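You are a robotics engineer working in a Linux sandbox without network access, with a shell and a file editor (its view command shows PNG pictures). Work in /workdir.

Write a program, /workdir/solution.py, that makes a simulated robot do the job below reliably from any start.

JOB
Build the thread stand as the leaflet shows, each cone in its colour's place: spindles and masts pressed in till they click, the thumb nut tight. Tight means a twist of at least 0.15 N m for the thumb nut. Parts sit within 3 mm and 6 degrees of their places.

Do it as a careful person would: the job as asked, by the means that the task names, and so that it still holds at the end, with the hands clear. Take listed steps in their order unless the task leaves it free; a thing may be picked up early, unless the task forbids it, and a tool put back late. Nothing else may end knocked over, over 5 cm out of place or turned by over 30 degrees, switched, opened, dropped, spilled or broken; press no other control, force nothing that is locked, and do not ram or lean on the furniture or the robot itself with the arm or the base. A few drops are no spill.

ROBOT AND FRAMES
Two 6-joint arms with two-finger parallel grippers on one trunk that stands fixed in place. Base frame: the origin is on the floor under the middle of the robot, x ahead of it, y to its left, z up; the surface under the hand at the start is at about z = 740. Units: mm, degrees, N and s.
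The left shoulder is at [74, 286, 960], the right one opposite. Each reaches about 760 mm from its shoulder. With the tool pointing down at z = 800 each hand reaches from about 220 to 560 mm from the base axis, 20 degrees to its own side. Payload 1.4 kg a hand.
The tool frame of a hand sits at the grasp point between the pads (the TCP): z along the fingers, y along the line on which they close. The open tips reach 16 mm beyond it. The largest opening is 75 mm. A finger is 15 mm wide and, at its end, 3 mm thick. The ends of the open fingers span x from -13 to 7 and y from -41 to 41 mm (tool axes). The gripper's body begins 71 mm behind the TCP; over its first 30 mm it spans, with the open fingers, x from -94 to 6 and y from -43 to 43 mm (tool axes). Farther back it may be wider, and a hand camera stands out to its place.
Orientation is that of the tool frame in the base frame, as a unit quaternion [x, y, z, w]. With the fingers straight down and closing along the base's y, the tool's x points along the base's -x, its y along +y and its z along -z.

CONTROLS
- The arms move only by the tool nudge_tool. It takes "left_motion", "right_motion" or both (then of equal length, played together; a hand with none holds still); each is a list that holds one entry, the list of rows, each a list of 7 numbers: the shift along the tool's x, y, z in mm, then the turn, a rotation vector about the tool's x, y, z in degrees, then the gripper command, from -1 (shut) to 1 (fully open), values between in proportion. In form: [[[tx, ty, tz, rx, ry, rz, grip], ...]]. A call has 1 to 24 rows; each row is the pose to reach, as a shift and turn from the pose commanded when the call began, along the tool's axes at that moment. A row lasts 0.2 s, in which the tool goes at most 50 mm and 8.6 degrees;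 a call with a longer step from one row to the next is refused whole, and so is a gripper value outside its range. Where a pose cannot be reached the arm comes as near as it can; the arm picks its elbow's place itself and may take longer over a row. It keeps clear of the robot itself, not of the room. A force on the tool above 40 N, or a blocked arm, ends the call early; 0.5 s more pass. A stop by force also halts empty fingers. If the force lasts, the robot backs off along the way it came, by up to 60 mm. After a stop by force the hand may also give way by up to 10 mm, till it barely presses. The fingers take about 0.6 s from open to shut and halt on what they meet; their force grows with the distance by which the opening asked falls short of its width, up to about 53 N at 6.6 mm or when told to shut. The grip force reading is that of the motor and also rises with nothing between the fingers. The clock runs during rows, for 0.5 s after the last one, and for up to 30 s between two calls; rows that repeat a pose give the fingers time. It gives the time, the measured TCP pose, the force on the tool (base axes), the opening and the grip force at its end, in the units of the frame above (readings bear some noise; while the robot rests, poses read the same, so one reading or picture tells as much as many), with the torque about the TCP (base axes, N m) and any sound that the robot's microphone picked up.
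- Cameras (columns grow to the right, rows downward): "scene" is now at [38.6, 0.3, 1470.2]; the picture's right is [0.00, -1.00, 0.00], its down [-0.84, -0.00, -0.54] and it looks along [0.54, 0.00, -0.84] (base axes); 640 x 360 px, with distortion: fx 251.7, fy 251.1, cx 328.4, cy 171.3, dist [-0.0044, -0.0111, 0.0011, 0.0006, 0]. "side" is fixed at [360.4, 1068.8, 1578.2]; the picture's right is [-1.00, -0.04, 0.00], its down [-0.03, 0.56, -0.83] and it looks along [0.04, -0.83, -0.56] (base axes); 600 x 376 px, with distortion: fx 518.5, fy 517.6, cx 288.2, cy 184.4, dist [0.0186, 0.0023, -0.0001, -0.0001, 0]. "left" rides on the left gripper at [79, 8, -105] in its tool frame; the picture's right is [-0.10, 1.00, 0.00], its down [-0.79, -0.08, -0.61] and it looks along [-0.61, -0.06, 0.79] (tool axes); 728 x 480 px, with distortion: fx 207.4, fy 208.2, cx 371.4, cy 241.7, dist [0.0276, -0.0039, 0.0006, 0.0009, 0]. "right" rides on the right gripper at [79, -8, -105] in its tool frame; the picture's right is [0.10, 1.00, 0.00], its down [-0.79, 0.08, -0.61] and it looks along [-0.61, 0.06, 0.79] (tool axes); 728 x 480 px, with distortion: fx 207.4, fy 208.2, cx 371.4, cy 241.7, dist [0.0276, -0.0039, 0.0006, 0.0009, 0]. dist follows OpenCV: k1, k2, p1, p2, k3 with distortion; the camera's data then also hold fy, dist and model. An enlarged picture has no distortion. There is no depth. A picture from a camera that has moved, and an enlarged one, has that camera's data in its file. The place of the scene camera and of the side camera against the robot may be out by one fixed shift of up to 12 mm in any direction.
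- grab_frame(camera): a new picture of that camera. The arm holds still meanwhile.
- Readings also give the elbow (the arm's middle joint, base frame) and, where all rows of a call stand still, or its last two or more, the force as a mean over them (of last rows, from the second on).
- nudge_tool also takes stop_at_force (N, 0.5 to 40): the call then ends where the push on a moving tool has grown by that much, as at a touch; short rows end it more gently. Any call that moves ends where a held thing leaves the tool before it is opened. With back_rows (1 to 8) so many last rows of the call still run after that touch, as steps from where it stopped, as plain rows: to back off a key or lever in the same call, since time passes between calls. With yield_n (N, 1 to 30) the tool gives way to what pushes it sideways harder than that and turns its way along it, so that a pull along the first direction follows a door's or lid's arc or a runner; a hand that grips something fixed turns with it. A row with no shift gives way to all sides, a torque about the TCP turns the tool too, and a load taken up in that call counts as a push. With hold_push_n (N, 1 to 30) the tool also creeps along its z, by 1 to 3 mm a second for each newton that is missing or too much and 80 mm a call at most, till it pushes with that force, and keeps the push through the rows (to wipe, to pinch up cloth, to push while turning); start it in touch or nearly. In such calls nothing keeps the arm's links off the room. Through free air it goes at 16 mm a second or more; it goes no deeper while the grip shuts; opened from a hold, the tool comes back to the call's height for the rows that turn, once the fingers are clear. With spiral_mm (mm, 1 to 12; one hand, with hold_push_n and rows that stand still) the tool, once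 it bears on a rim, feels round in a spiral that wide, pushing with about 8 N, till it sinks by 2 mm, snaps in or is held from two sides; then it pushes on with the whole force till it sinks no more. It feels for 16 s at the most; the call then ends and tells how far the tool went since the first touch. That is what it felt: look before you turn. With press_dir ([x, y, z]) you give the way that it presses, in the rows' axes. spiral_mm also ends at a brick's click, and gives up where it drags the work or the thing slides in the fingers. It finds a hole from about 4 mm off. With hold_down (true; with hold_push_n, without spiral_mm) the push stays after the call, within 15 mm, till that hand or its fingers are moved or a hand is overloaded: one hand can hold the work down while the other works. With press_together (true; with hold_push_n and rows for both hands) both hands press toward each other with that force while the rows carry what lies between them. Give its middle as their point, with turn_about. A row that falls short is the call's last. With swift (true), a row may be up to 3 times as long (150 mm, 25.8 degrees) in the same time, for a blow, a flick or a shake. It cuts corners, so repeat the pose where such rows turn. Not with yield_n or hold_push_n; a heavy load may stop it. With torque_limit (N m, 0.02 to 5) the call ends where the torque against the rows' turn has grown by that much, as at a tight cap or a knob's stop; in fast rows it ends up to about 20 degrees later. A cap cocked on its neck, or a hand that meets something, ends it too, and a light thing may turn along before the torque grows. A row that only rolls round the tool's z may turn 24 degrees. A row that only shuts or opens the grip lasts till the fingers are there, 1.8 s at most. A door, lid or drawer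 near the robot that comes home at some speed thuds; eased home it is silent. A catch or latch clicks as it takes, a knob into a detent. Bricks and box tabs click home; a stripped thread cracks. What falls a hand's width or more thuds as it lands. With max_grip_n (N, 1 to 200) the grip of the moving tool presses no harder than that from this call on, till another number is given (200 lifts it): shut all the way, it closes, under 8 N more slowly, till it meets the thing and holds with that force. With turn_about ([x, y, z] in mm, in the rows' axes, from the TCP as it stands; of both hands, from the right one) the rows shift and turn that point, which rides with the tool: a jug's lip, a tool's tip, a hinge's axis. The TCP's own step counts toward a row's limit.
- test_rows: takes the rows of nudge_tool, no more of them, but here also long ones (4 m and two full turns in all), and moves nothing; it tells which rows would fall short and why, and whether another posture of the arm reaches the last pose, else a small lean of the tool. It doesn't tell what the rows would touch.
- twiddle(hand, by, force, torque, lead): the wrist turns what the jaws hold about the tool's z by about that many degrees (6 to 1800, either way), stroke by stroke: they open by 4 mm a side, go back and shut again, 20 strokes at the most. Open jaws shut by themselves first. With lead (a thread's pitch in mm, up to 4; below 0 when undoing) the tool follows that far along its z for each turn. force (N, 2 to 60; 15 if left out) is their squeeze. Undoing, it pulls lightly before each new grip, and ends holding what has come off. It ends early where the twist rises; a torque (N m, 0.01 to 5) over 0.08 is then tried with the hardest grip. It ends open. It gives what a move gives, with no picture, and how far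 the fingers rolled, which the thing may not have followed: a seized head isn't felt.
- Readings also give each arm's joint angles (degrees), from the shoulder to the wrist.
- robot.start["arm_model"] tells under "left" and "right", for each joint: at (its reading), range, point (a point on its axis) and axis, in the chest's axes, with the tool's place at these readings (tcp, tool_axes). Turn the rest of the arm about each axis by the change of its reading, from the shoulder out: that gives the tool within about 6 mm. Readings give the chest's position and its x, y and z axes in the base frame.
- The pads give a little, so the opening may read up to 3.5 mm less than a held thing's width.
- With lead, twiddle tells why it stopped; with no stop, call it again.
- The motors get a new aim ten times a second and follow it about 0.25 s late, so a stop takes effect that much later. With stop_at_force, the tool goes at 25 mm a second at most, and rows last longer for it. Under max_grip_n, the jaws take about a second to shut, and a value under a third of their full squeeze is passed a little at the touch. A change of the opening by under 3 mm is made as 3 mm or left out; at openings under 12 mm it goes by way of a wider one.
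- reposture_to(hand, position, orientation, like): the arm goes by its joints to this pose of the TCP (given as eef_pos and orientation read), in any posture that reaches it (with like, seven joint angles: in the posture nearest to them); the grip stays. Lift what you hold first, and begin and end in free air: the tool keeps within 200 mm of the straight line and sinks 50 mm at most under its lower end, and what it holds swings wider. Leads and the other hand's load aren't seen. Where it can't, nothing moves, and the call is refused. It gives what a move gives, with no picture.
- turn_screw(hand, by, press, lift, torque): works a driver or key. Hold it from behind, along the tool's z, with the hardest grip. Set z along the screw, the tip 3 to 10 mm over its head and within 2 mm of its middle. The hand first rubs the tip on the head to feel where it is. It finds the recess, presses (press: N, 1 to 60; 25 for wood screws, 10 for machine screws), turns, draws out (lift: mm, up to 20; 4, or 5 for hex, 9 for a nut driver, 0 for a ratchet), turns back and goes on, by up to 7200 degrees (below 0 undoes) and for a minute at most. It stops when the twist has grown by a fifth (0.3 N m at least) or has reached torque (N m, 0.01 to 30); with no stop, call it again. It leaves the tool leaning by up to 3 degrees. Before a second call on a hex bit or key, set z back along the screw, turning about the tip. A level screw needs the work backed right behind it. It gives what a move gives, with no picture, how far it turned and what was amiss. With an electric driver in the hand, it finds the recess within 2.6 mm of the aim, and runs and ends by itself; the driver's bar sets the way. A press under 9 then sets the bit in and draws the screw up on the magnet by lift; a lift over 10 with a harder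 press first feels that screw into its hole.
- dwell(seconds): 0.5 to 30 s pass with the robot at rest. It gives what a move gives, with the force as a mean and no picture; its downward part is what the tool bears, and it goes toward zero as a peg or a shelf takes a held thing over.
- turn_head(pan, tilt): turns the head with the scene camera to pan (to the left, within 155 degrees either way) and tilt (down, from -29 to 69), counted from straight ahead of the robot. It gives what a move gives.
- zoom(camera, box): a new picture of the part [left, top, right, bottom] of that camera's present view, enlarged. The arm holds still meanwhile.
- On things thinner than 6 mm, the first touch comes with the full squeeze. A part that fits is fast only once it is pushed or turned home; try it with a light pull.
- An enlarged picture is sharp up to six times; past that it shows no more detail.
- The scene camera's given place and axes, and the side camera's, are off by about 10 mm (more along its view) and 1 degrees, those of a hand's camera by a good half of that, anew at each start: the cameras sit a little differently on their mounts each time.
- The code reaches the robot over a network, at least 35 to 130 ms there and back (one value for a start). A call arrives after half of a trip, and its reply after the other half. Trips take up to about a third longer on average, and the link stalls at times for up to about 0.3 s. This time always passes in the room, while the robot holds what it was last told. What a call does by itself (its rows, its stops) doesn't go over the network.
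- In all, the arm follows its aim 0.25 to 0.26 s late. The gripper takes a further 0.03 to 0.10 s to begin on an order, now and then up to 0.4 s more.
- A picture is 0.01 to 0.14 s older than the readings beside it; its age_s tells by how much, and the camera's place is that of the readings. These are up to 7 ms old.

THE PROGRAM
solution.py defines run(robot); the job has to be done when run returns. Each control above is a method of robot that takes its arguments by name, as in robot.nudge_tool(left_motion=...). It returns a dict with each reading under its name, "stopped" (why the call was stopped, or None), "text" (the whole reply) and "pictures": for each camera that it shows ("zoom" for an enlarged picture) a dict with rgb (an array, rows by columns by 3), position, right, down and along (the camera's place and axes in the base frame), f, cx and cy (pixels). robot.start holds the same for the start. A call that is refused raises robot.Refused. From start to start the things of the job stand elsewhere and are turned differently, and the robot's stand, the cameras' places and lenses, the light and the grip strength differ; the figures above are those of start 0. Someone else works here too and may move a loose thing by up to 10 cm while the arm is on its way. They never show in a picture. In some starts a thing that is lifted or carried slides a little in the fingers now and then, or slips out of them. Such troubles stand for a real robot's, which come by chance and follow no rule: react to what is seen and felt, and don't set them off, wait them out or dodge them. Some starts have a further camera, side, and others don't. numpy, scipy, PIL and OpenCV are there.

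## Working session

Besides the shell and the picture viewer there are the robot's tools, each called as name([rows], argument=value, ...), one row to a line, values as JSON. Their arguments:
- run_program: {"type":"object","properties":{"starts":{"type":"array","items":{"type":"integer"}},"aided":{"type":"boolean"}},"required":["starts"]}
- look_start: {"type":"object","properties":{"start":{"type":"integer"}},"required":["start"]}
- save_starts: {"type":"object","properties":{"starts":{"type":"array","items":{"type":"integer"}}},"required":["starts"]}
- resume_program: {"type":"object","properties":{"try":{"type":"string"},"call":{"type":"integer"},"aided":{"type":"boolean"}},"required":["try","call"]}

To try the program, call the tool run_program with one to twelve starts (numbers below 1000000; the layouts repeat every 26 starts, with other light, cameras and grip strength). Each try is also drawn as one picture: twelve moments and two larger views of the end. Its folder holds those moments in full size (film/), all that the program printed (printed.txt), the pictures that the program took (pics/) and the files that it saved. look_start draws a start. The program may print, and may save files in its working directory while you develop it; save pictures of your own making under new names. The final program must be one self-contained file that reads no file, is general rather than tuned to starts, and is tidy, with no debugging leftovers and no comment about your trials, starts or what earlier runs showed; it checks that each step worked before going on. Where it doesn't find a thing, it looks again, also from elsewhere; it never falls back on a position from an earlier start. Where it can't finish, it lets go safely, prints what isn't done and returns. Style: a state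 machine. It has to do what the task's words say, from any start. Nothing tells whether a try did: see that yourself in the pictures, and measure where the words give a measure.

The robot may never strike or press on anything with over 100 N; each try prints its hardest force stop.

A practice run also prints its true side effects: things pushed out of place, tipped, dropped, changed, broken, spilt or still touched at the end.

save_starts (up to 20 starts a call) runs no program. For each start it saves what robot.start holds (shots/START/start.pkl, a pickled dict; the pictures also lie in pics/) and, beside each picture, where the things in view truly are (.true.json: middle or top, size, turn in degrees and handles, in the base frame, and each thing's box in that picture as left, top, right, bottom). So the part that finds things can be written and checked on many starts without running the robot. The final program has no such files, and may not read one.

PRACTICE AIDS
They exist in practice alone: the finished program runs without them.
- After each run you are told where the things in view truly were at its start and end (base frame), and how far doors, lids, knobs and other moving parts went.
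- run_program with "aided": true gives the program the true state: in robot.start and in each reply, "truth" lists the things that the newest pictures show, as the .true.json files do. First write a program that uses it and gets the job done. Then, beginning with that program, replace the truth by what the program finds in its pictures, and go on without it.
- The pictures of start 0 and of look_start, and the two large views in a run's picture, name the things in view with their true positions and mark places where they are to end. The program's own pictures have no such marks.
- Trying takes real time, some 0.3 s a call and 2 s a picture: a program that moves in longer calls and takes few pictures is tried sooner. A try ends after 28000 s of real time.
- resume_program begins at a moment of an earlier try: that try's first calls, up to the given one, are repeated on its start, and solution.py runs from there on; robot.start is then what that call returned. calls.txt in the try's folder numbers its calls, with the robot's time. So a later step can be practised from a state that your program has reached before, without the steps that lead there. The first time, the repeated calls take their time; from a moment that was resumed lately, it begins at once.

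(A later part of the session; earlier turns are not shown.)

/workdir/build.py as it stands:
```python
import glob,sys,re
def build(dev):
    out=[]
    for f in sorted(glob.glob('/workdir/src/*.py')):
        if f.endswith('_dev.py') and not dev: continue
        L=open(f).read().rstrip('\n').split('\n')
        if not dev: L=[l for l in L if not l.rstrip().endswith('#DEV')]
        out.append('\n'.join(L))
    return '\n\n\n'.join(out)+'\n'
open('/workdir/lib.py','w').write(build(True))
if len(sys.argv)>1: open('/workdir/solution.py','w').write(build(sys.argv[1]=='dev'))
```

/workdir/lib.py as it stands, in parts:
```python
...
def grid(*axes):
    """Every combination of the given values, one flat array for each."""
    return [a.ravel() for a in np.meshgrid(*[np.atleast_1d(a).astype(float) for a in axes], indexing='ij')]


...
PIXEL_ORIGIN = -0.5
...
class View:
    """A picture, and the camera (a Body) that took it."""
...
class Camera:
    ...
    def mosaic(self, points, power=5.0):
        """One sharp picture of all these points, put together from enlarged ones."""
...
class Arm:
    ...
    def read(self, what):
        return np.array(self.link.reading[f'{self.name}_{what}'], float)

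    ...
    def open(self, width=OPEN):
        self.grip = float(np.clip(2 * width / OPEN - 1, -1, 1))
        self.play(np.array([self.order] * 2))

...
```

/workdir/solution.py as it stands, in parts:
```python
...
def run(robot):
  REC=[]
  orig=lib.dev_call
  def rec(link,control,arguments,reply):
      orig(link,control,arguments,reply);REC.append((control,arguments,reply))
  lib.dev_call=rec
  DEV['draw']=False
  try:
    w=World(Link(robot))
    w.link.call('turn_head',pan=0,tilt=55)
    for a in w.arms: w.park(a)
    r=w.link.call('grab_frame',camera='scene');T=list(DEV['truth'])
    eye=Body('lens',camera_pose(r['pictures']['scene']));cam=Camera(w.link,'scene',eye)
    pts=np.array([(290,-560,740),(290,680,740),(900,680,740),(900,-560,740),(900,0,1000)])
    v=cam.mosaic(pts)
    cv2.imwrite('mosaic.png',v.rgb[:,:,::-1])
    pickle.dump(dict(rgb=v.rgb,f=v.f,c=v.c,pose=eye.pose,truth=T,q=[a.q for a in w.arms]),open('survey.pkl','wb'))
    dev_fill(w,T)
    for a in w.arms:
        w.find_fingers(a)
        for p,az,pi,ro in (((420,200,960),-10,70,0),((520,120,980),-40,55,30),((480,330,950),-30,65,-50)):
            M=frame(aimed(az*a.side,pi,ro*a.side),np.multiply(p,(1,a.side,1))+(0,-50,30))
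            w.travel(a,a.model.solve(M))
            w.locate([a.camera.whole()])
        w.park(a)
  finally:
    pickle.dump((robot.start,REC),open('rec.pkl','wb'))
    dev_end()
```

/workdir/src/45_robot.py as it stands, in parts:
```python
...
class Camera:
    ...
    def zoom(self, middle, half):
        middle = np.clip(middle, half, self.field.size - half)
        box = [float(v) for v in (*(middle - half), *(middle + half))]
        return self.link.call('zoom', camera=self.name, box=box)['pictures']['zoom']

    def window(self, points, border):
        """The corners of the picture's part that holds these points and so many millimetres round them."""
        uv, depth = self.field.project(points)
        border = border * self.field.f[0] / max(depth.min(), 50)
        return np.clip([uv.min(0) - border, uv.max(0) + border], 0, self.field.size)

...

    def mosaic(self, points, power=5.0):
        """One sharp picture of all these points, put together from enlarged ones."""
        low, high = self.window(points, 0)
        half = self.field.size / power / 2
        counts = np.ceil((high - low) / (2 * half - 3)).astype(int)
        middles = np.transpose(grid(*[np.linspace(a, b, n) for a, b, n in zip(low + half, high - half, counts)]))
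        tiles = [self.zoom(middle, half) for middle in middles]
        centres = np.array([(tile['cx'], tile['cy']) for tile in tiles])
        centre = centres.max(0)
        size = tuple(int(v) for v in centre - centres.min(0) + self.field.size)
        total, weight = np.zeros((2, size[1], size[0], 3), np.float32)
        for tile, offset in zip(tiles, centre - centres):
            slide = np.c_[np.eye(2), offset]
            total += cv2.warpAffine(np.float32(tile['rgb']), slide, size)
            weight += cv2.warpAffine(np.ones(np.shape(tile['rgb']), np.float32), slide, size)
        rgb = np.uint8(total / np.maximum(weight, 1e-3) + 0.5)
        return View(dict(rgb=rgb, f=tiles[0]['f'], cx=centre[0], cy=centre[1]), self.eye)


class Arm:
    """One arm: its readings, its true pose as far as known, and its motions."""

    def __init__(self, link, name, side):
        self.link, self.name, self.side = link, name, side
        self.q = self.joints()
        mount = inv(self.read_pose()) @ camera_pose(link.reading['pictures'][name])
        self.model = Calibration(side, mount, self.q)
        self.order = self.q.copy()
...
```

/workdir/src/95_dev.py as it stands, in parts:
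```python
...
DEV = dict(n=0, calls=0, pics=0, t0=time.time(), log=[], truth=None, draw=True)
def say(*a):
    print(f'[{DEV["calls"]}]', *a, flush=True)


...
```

run_program(starts=[26,27], aided=true)

```text
start 26: the program ran to its end; ended at 40 s after 40 calls; force stops 0; side effects: none; picture: runs/024_start26/film.png
truly, at the start (base frame, mm): cone dish middle [357.0, 343.0, 750.0], turned -169.0 degrees; cone holder middle [326.0, 29.0, 771.0], turned 15.0 degrees; navy thread cone middle [702.0, 185.0, 792.0], turned 54.0 degrees; cone dish middle [568.0, 101.0, 754.0], turned -35.0 degrees; cone holder middle [720.0, 309.0, 762.0], turned 75.0 degrees; pink thread cone middle [473.0, 371.0, 792.0], turned 176.0 degrees; cone dish middle [356.0, 257.0, 754.0], turned 5.0 degrees; cone holder middle [523.0, 180.0, 771.0], turned 39.0 degrees; yellow thread cone middle [518.0, 258.0, 801.0], turned -105.0 degrees; thread guide middle [538.0, -512.0, 757.0], turned -72.0 degrees; spacer collar middle [380.0, -465.0, 761.0], turned -90.0 degrees; spindle middle [380.0, -290.0, 802.0], turned -90.0 degrees; spindle middle [380.0, -345.0, 802.0], turned -90.0 degrees; spindle middle [380.0, -400.0, 802.0], turned -90.0 degrees; black mast middle [455.0, -300.0, 818.0], turned -90.0 degrees; silver mast middle [455.0, -375.0, 826.0], turned -90.0 degrees
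truly, at the end (base frame, mm): cone dish middle [357.0, 343.0, 750.0], turned -169.0 degrees; cone holder middle [326.0, 29.0, 771.0], turned 15.0 degrees; navy thread cone middle [702.0, 185.0, 792.0], turned 54.0 degrees; cone dish middle [568.0, 101.0, 754.0], turned -35.0 degrees; cone holder middle [720.0, 309.0, 762.0], turned 75.0 degrees; pink thread cone middle [473.0, 371.0, 792.0], turned 176.0 degrees; cone dish middle [356.0, 257.0, 754.0], turned 5.0 degrees; cone holder middle [523.0, 180.0, 771.0], turned 39.0 degrees; yellow thread cone middle [518.0, 258.0, 801.0], turned -105.0 degrees; thread guide middle [538.0, -512.0, 757.0], turned -72.0 degrees; spacer collar middle [380.0, -465.0, 761.0], turned -90.0 degrees; spindle middle [380.0, -290.0, 802.0], turned -90.0 degrees; spindle middle [380.0, -345.0, 802.0], turned -90.0 degrees; spindle middle [380.0, -400.0, 802.0], turned -90.0 degrees; black mast middle [455.0, -300.0, 818.0], turned -90.0 degrees; silver mast middle [455.0, -375.0, 826.0], turned -90.0 degrees
[25] fit1 fingers sup 0.86/126 lens[-5.3 1.0 3.5 -0.2 -0.7 0.0]
[27] fit2 locate sup 0.86/351 lens[-1.7 -1.3 -0.6 0.1 -4.2 -1.6] base[-0.9 0.6 -0.0 0.0 0.0 -0.0]
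[29] fit3 locate sup 0.82/297 lens[-0.9 0.1 -1.3 0.5 -0.0 0.3] base[0.3 0.2 0.0 0.0 0.0 -0.0]
[31] fit4 locate sup 0.95/236 lens[-0.7 0.1 -1.8 0.3 0.2 -0.3] base[0.3 -0.5 0.0 0.0 0.0 0.1]
[33] fit5 fingers sup 0.89/134 lens[4.5 0.9 -4.1 -0.1 -0.2 0.0]
[35] fit6 locate sup 0.87/362 lens[0.6 -3.4 0.8 1.7 0.4 0.7] base[-1.1 -0.2 -0.0 0.0 -0.0 -0.1]
[37] fit7 locate sup 0.95/246 lens[0.4 -0.7 0.3 -0.6 -0.3 -0.2] base[0.7 0.2 0.0 -0.0 0.0 0.1]
[39] fit8 locate sup 0.90/332 lens[1.1 0.2 1.1 0.4 -0.1 0.3] base[0.4 -0.1 -0.0 -0.0 0.0 0.1]
[40] END pics 25 real 28 cpu 3

start 27: the program ran to its end; ended at 41 s after 40 calls; force stops 0; side effects: none; picture: runs/024_start27/film.png
truly, at the start (base frame, mm): cone dish middle [503.0, 395.0, 754.0], turned 61.0 degrees; cone holder middle [514.0, 306.0, 771.0], turned -113.0 degrees; navy thread cone middle [676.0, 207.0, 801.0], turned 72.0 degrees; cone dish middle [712.0, 342.0, 751.0], turned -7.0 degrees; cone holder middle [410.0, 318.0, 771.0], turned -15.0 degrees; pink thread cone middle [411.0, 186.0, 801.0], turned -107.0 degrees; cone dish middle [450.0, -99.0, 754.0], turned 82.0 degrees; cone holder middle [420.0, 400.0, 771.0], turned 134.0 degrees; yellow thread cone middle [597.0, 459.0, 792.0], turned -64.0 degrees; thread guide middle [630.0, -341.0, 757.0], turned -91.0 degrees; spacer collar middle [430.0, -365.0, 761.0], turned -90.0 degrees; spindle middle [430.0, -190.0, 802.0], turned -90.0 degrees; spindle middle [430.0, -245.0, 802.0], turned -90.0 degrees; spindle middle [430.0, -300.0, 802.0], turned -90.0 degrees; black mast middle [505.0, -200.0, 818.0], turned -90.0 degrees; silver mast middle [505.0, -275.0, 826.0], turned -90.0 degrees
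truly, at the end (base frame, mm): cone dish middle [503.0, 395.0, 754.0], turned 61.0 degrees; cone holder middle [514.0, 306.0, 771.0], turned -113.0 degrees; navy thread cone middle [676.0, 207.0, 801.0], turned 72.0 degrees; cone dish middle [712.0, 342.0, 751.0], turned -7.0 degrees; cone holder middle [410.0, 318.0, 771.0], turned -15.0 degrees; pink thread cone middle [411.0, 186.0, 801.0], turned -107.0 degrees; cone dish middle [450.0, -99.0, 754.0], turned 82.0 degrees; cone holder middle [420.0, 400.0, 771.0], turned 134.0 degrees; yellow thread cone middle [597.0, 459.0, 792.0], turned -64.0 degrees; thread guide middle [630.0, -341.0, 757.0], turned -91.0 degrees; spacer collar middle [430.0, -365.0, 761.0], turned -90.0 degrees; spindle middle [430.0, -190.0, 802.0], turned -90.0 degrees; spindle middle [430.0, -245.0, 802.0], turned -90.0 degrees; spindle middle [430.0, -300.0, 802.0], turned -90.0 degrees; black mast middle [505.0, -200.0, 818.0], turned -90.0 degrees; silver mast middle [505.0, -275.0, 826.0], turned -90.0 degrees
[25] fit1 fingers sup 0.84/134 lens[5.0 -3.9 4.2 -0.1 -0.2 0.0]
[27] fit2 locate sup 0.87/419 lens[1.4 0.3 0.1 3.2 -0.4 -0.5] base[-1.1 0.6 -0.0 0.0 -0.0 0.0]
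[29] fit3 locate sup 0.85/301 lens[-0.7 -1.0 1.2 0.4 -0.1 0.3] base[0.3 0.4 0.0 -0.0 -0.0 -0.0]
[31] fit4 locate sup 0.96/276 lens[0.3 -2.2 -0.4 -0.2 0.2 -0.1] base[-0.7 -0.1 0.0 -0.0 -0.0 0.0]
[33] fit5 fingers sup 0.93/136 lens[4.8 -5.7 -5.7 0.2 -0.2 0.1]
[35] fit6 locate sup 0.90/402 lens[-0.3 0.4 0.5 -0.2 -0.2 -0.4] base[0.3 -0.2 0.0 0.0 -0.0 -0.1]
[37] fit7 locate sup 0.90/226 lens[-0.1 -0.7 1.3 -0.5 0.2 -0.2] base[0.2 0.6 0.0 -0.0 -0.0 0.2]
[39] fit8 locate sup 0.90/340 lens[0.4 0.2 -1.4 0.0 0.1 0.2] base[0.3 -0.8 -0.0 0.0 -0.0 -0.3]
[40] END pics 25 real 29 cpu 2
```

```bash
cd /workdir; ls runs | tail -3
```

```text
023_start27
024_start26
024_start27
```

```bash
cd /workdir && python3 - <<'E'
p='src/95_dev.py'
s=open(p).read()
s=s.replace("""    print(f'[{DEV["calls"]}]', *a, flush=True)""","""    with open('say.txt', 'a') as f:
        print(f'[{DEV["calls"]}]', *a, file=f)""")
open(p,'w').write(s)
E
python3 build.py; python3 -c "
import cv2;im=cv2.imread('runs/024_start26/mosaic.png');print(im.shape)"
```

```text
(1081, 2289, 3)
```

View /workdir/runs/024_start26/mosaic.png

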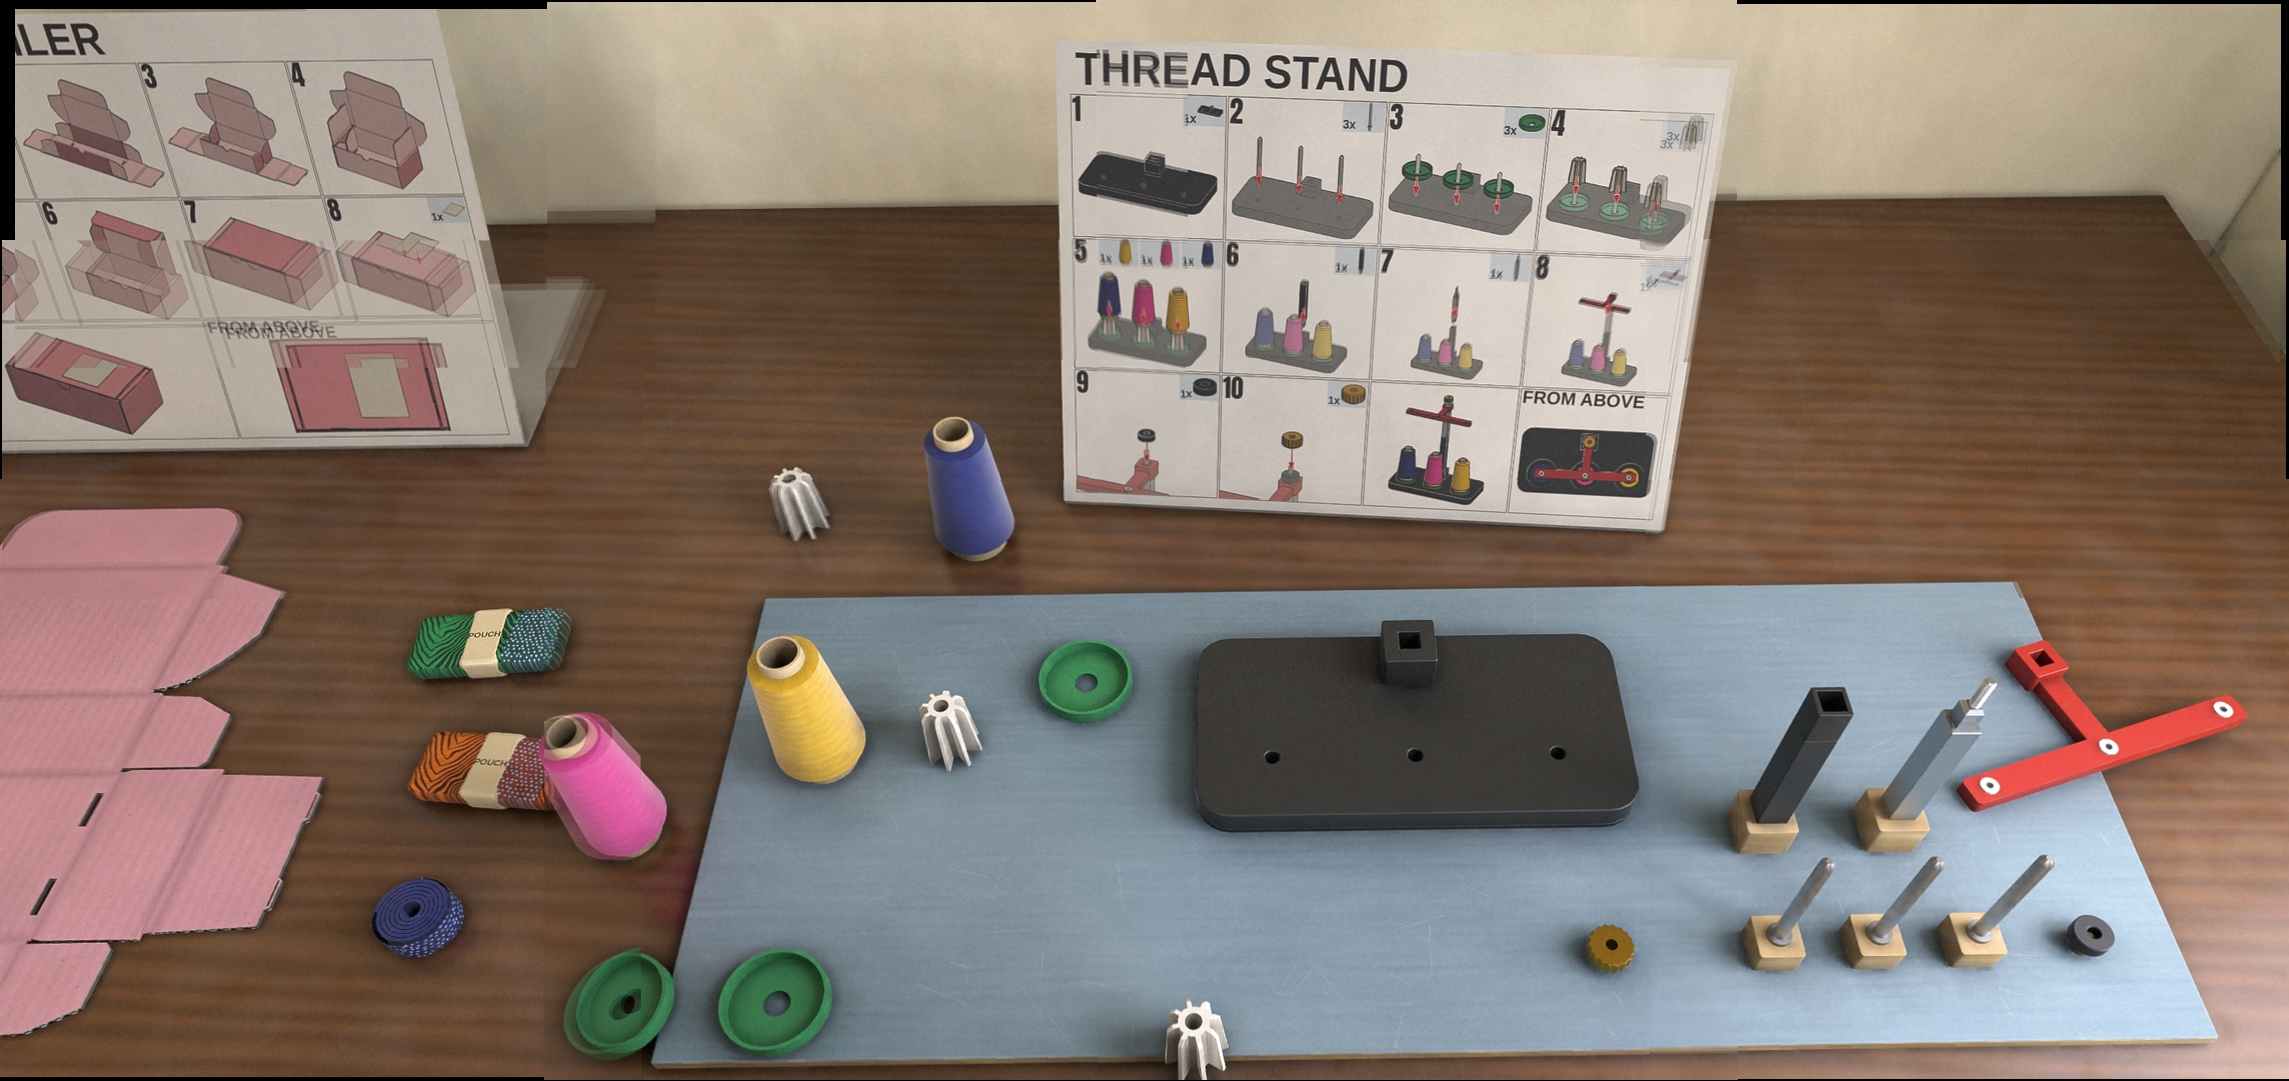

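```bash
cd /workdir && python3 - <<'E'
import pickle,numpy as np
st,R=pickle.load(open('runs/024_start26/rec.pkl','rb'))
p=st['pictures']['scene'];print({k:v for k,v in p.items() if k!='rgb'})
for c,a,r in R:
    if c=='turn_head': print(r.keys(),r['pictures'].keys(), r['text'][-300:])
    if c=='grab_frame' and a['camera']=='scene': print({k:v for k,v in r['pictures']['scene'].items() if k!='rgb'})
    if c=='zoom' and a['camera']=='scene':
        p=r['pictures']['zoom'];print(np.round(a['box'],1),p['rgb'].shape,p['f'],p['cx'],p['cy'],p['along'],p['rgb'].mean((0,1)).round())
E
```

```text
{'position': array([3.8100e+01, 1.2000e+00, 1.4698e+03]), 'right': array([ 0.0136, -0.9999,  0.    ]), 'down': array([-0.8424, -0.0114, -0.5387]), 'along': array([ 0.5386,  0.0073, -0.8425]), 'f': 279.9, 'cx': 328.4, 'cy': 171.3, 'fy': 279.3, 'dist': array([-0.0044, -0.0111,  0.0011,  0.0006,  0.    ]), 'model': 'radial', 'age_s': 0.056}
dict_keys(['stopped', 'text', 'time', 'left_eef_pos', 'left_orientation', 'left_ft_force', 'left_torque', 'left_finger_gap', 'left_grip_force', 'left_joint angles', 'left_elbow', 'right_eef_pos', 'right_orientation', 'right_ft_force', 'right_torque', 'right_finger_gap', 'right_grip_force', 'right_joint angles', 'right_elbow', 'chest position', 'chest axes', 'head pan, tilt', 'truth', 'pictures']) dict_keys([]) torque: [-0.02, -0.01, 0.01]
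right_finger_gap: 75.0
right_grip_force: 0.0
right_joint angles: [14.6, 11.4, 0.0, 94.2, 74.5, 89.8, 14.7]
right_elbow: [130.1, -281.9, 1219.0]
chest position: [-0.1, 0.1, 960.0]
chest axes: [[1.0, 0.0, 0.0], [0.0, 1.0, 0.0], [0.0, 0.0, 1.0]]
head pan, tilt: [-0.1, 55.0]
{'position': array([ 4.1600e+01, -1.0000e-01,  1.4734e+03]), 'right': array([-0.0013, -1.    ,  0.    ]), 'down': array([-0.8192,  0.001 , -0.5735]), 'along': array([ 5.735e-01, -7.000e-04, -8.192e-01]), 'f': 279.9, 'cx': 328.4, 'cy': 171.3, 'fy': 279.3, 'dist': array([-0.0044, -0.0111,  0.0011,  0.0006,  0.    ]), 'model': 'radial', 'age_s': 0.04}
[ 75.2  34.3 203.2 106.3] (358, 640, 3) 1333.8 1235.7 669.8 [ 5.735e-01 -7.000e-04 -8.192e-01] [156. 141. 130.]
[ 75.2  82.8 203.2 154.8] (358, 640, 3) 1357.0 1248.4 438.7 [ 5.735e-01 -7.000e-04 -8.192e-01] [133. 108.  96.]
[ 75.2 131.3 203.2 203.3] (358, 640, 3) 1363.5 1250.9 200.2 [ 5.735e-01 -7.000e-04 -8.192e-01] [133.  95.  87.]
[ 75.2 179.8 203.2 251.8] (358, 640, 3) 1361.7 1250.1 -39.6 [ 5.735e-01 -7.000e-04 -8.192e-01] [128.  91.  82.]
[186.6  34.3 314.6 106.3] (358, 640, 3) 1369.9 703.3 677.3 [ 5.735e-01 -7.000e-04 -8.192e-01] [146. 131. 112.]
[186.6  82.8 314.6 154.8] (358, 640, 3) 1380.2 705.3 439.7 [ 5.735e-01 -7.000e-04 -8.192e-01] [105.  84.  69.]
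[186.6 131.3 314.6 203.3] (358, 640, 3) 1387.0 706.7 199.4 [ 5.735e-01 -7.000e-04 -8.192e-01] [114. 103.  96.]
[186.6 179.8 314.6 251.8] (358, 640, 3) 1387.0 706.5 -42.2 [ 5.735e-01 -7.000e-04 -8.192e-01] [112. 115. 116.]
[298.   34.3 426.  106.3] (358, 640, 3) 1378.4 154.1 679.3 [ 5.735e-01 -7.000e-04 -8.192e-01] [184. 175. 165.]
[298.   82.8 426.  154.8] (358, 640, 3) 1385.3 153.2 440.1 [ 5.735e-01 -7.000e-04 -8.192e-01] [161. 147. 138.]
[298.  131.3 426.  203.3] (358, 640, 3) 1388.8 153.0 199.3 [ 5.735e-01 -7.000e-04 -8.192e-01] [97. 95. 92.]
[298.  179.8 426.  251.8] (358, 640, 3) 1390.5 153.0 -42.3 [ 5.735e-01 -7.000e-04 -8.192e-01] [115. 124. 131.]
[409.4  34.3 537.4 106.3] (358, 640, 3) 1358.2 -389.2 675.1 [ 5.735e-01 -7.000e-04 -8.192e-01] [148. 130. 108.]
[409.4  82.8 537.4 154.8] (358, 640, 3) 1373.4 -395.1 439.3 [ 5.735e-01 -7.000e-04 -8.192e-01] [111.  83.  62.]
[409.4 131.3 537.4 203.3] (358, 640, 3) 1381.8 -398.7 200.1 [ 5.735e-01 -7.000e-04 -8.192e-01] [136. 116. 108.]
[409.4 179.8 537.4 251.8] (358, 640, 3) 1381.8 -398.7 -41.5 [ 5.735e-01 -7.000e-04 -8.192e-01] [159. 153. 155.]
```

```bash
cd /workdir && python3 - <<'E'
p='src/45_robot.py'
s=open(p).read()
old=s[s.index("    def mosaic(self"):s.index("class Arm:")]
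new='''    def mosaic(self, points, focal=1300.0):
        """One sharp picture of all these points, put together from enlarged ones."""
        low, high = self.window(points, 0)
        power = focal / self.field.f[0]
        half = self.field.size / power / 2
        counts = np.ceil((high - low) / (2 * half - 4)).astype(int)
        centre = (self.field.c - low - 2) * power
        size = tuple(int(v) for v in (high - low - 4) * power)
        total = np.zeros((size[1], size[0], 4), np.float32)
        for middle in np.transpose(grid(*[np.linspace(a, b, n) for a, b, n in zip(low + half, high - half, counts)])):
            tile = View(self.zoom(middle, half), self.eye)
            fade = np.outer(*[np.minimum(np.arange(n) + 1, n - np.arange(n)).clip(0, 40) for n in tile.size[::-1]])
            scale = focal / tile.f[0]
            place = np.c_[np.eye(2) * scale, centre + PIXEL_ORIGIN - scale * tile.c]
            total += cv2.warpAffine(np.float32(np.dstack([tile.rgb * fade[..., None], fade])), place, size)
        rgb = np.uint8(total[..., :3] / np.maximum(total[..., 3:], 1e-3) + 0.5)
        return View(dict(rgb=rgb, f=focal, cx=centre[0], cy=centre[1]), self.eye)


'''
s=s.replace(old,new)
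open(p,'w').write(s)
s=open('solution.py').read()
s=s.replace("[(290,-560,740),(290,680,740),(900,680,740),(900,-560,740),(900,0,1000)]","[(250,-680,740),(250,720,740),(900,680,740),(900,-560,740),(900,0,980)]")
open('solution.py','w').write(s)
E
python3 build.py
```

```text
(no output)
```

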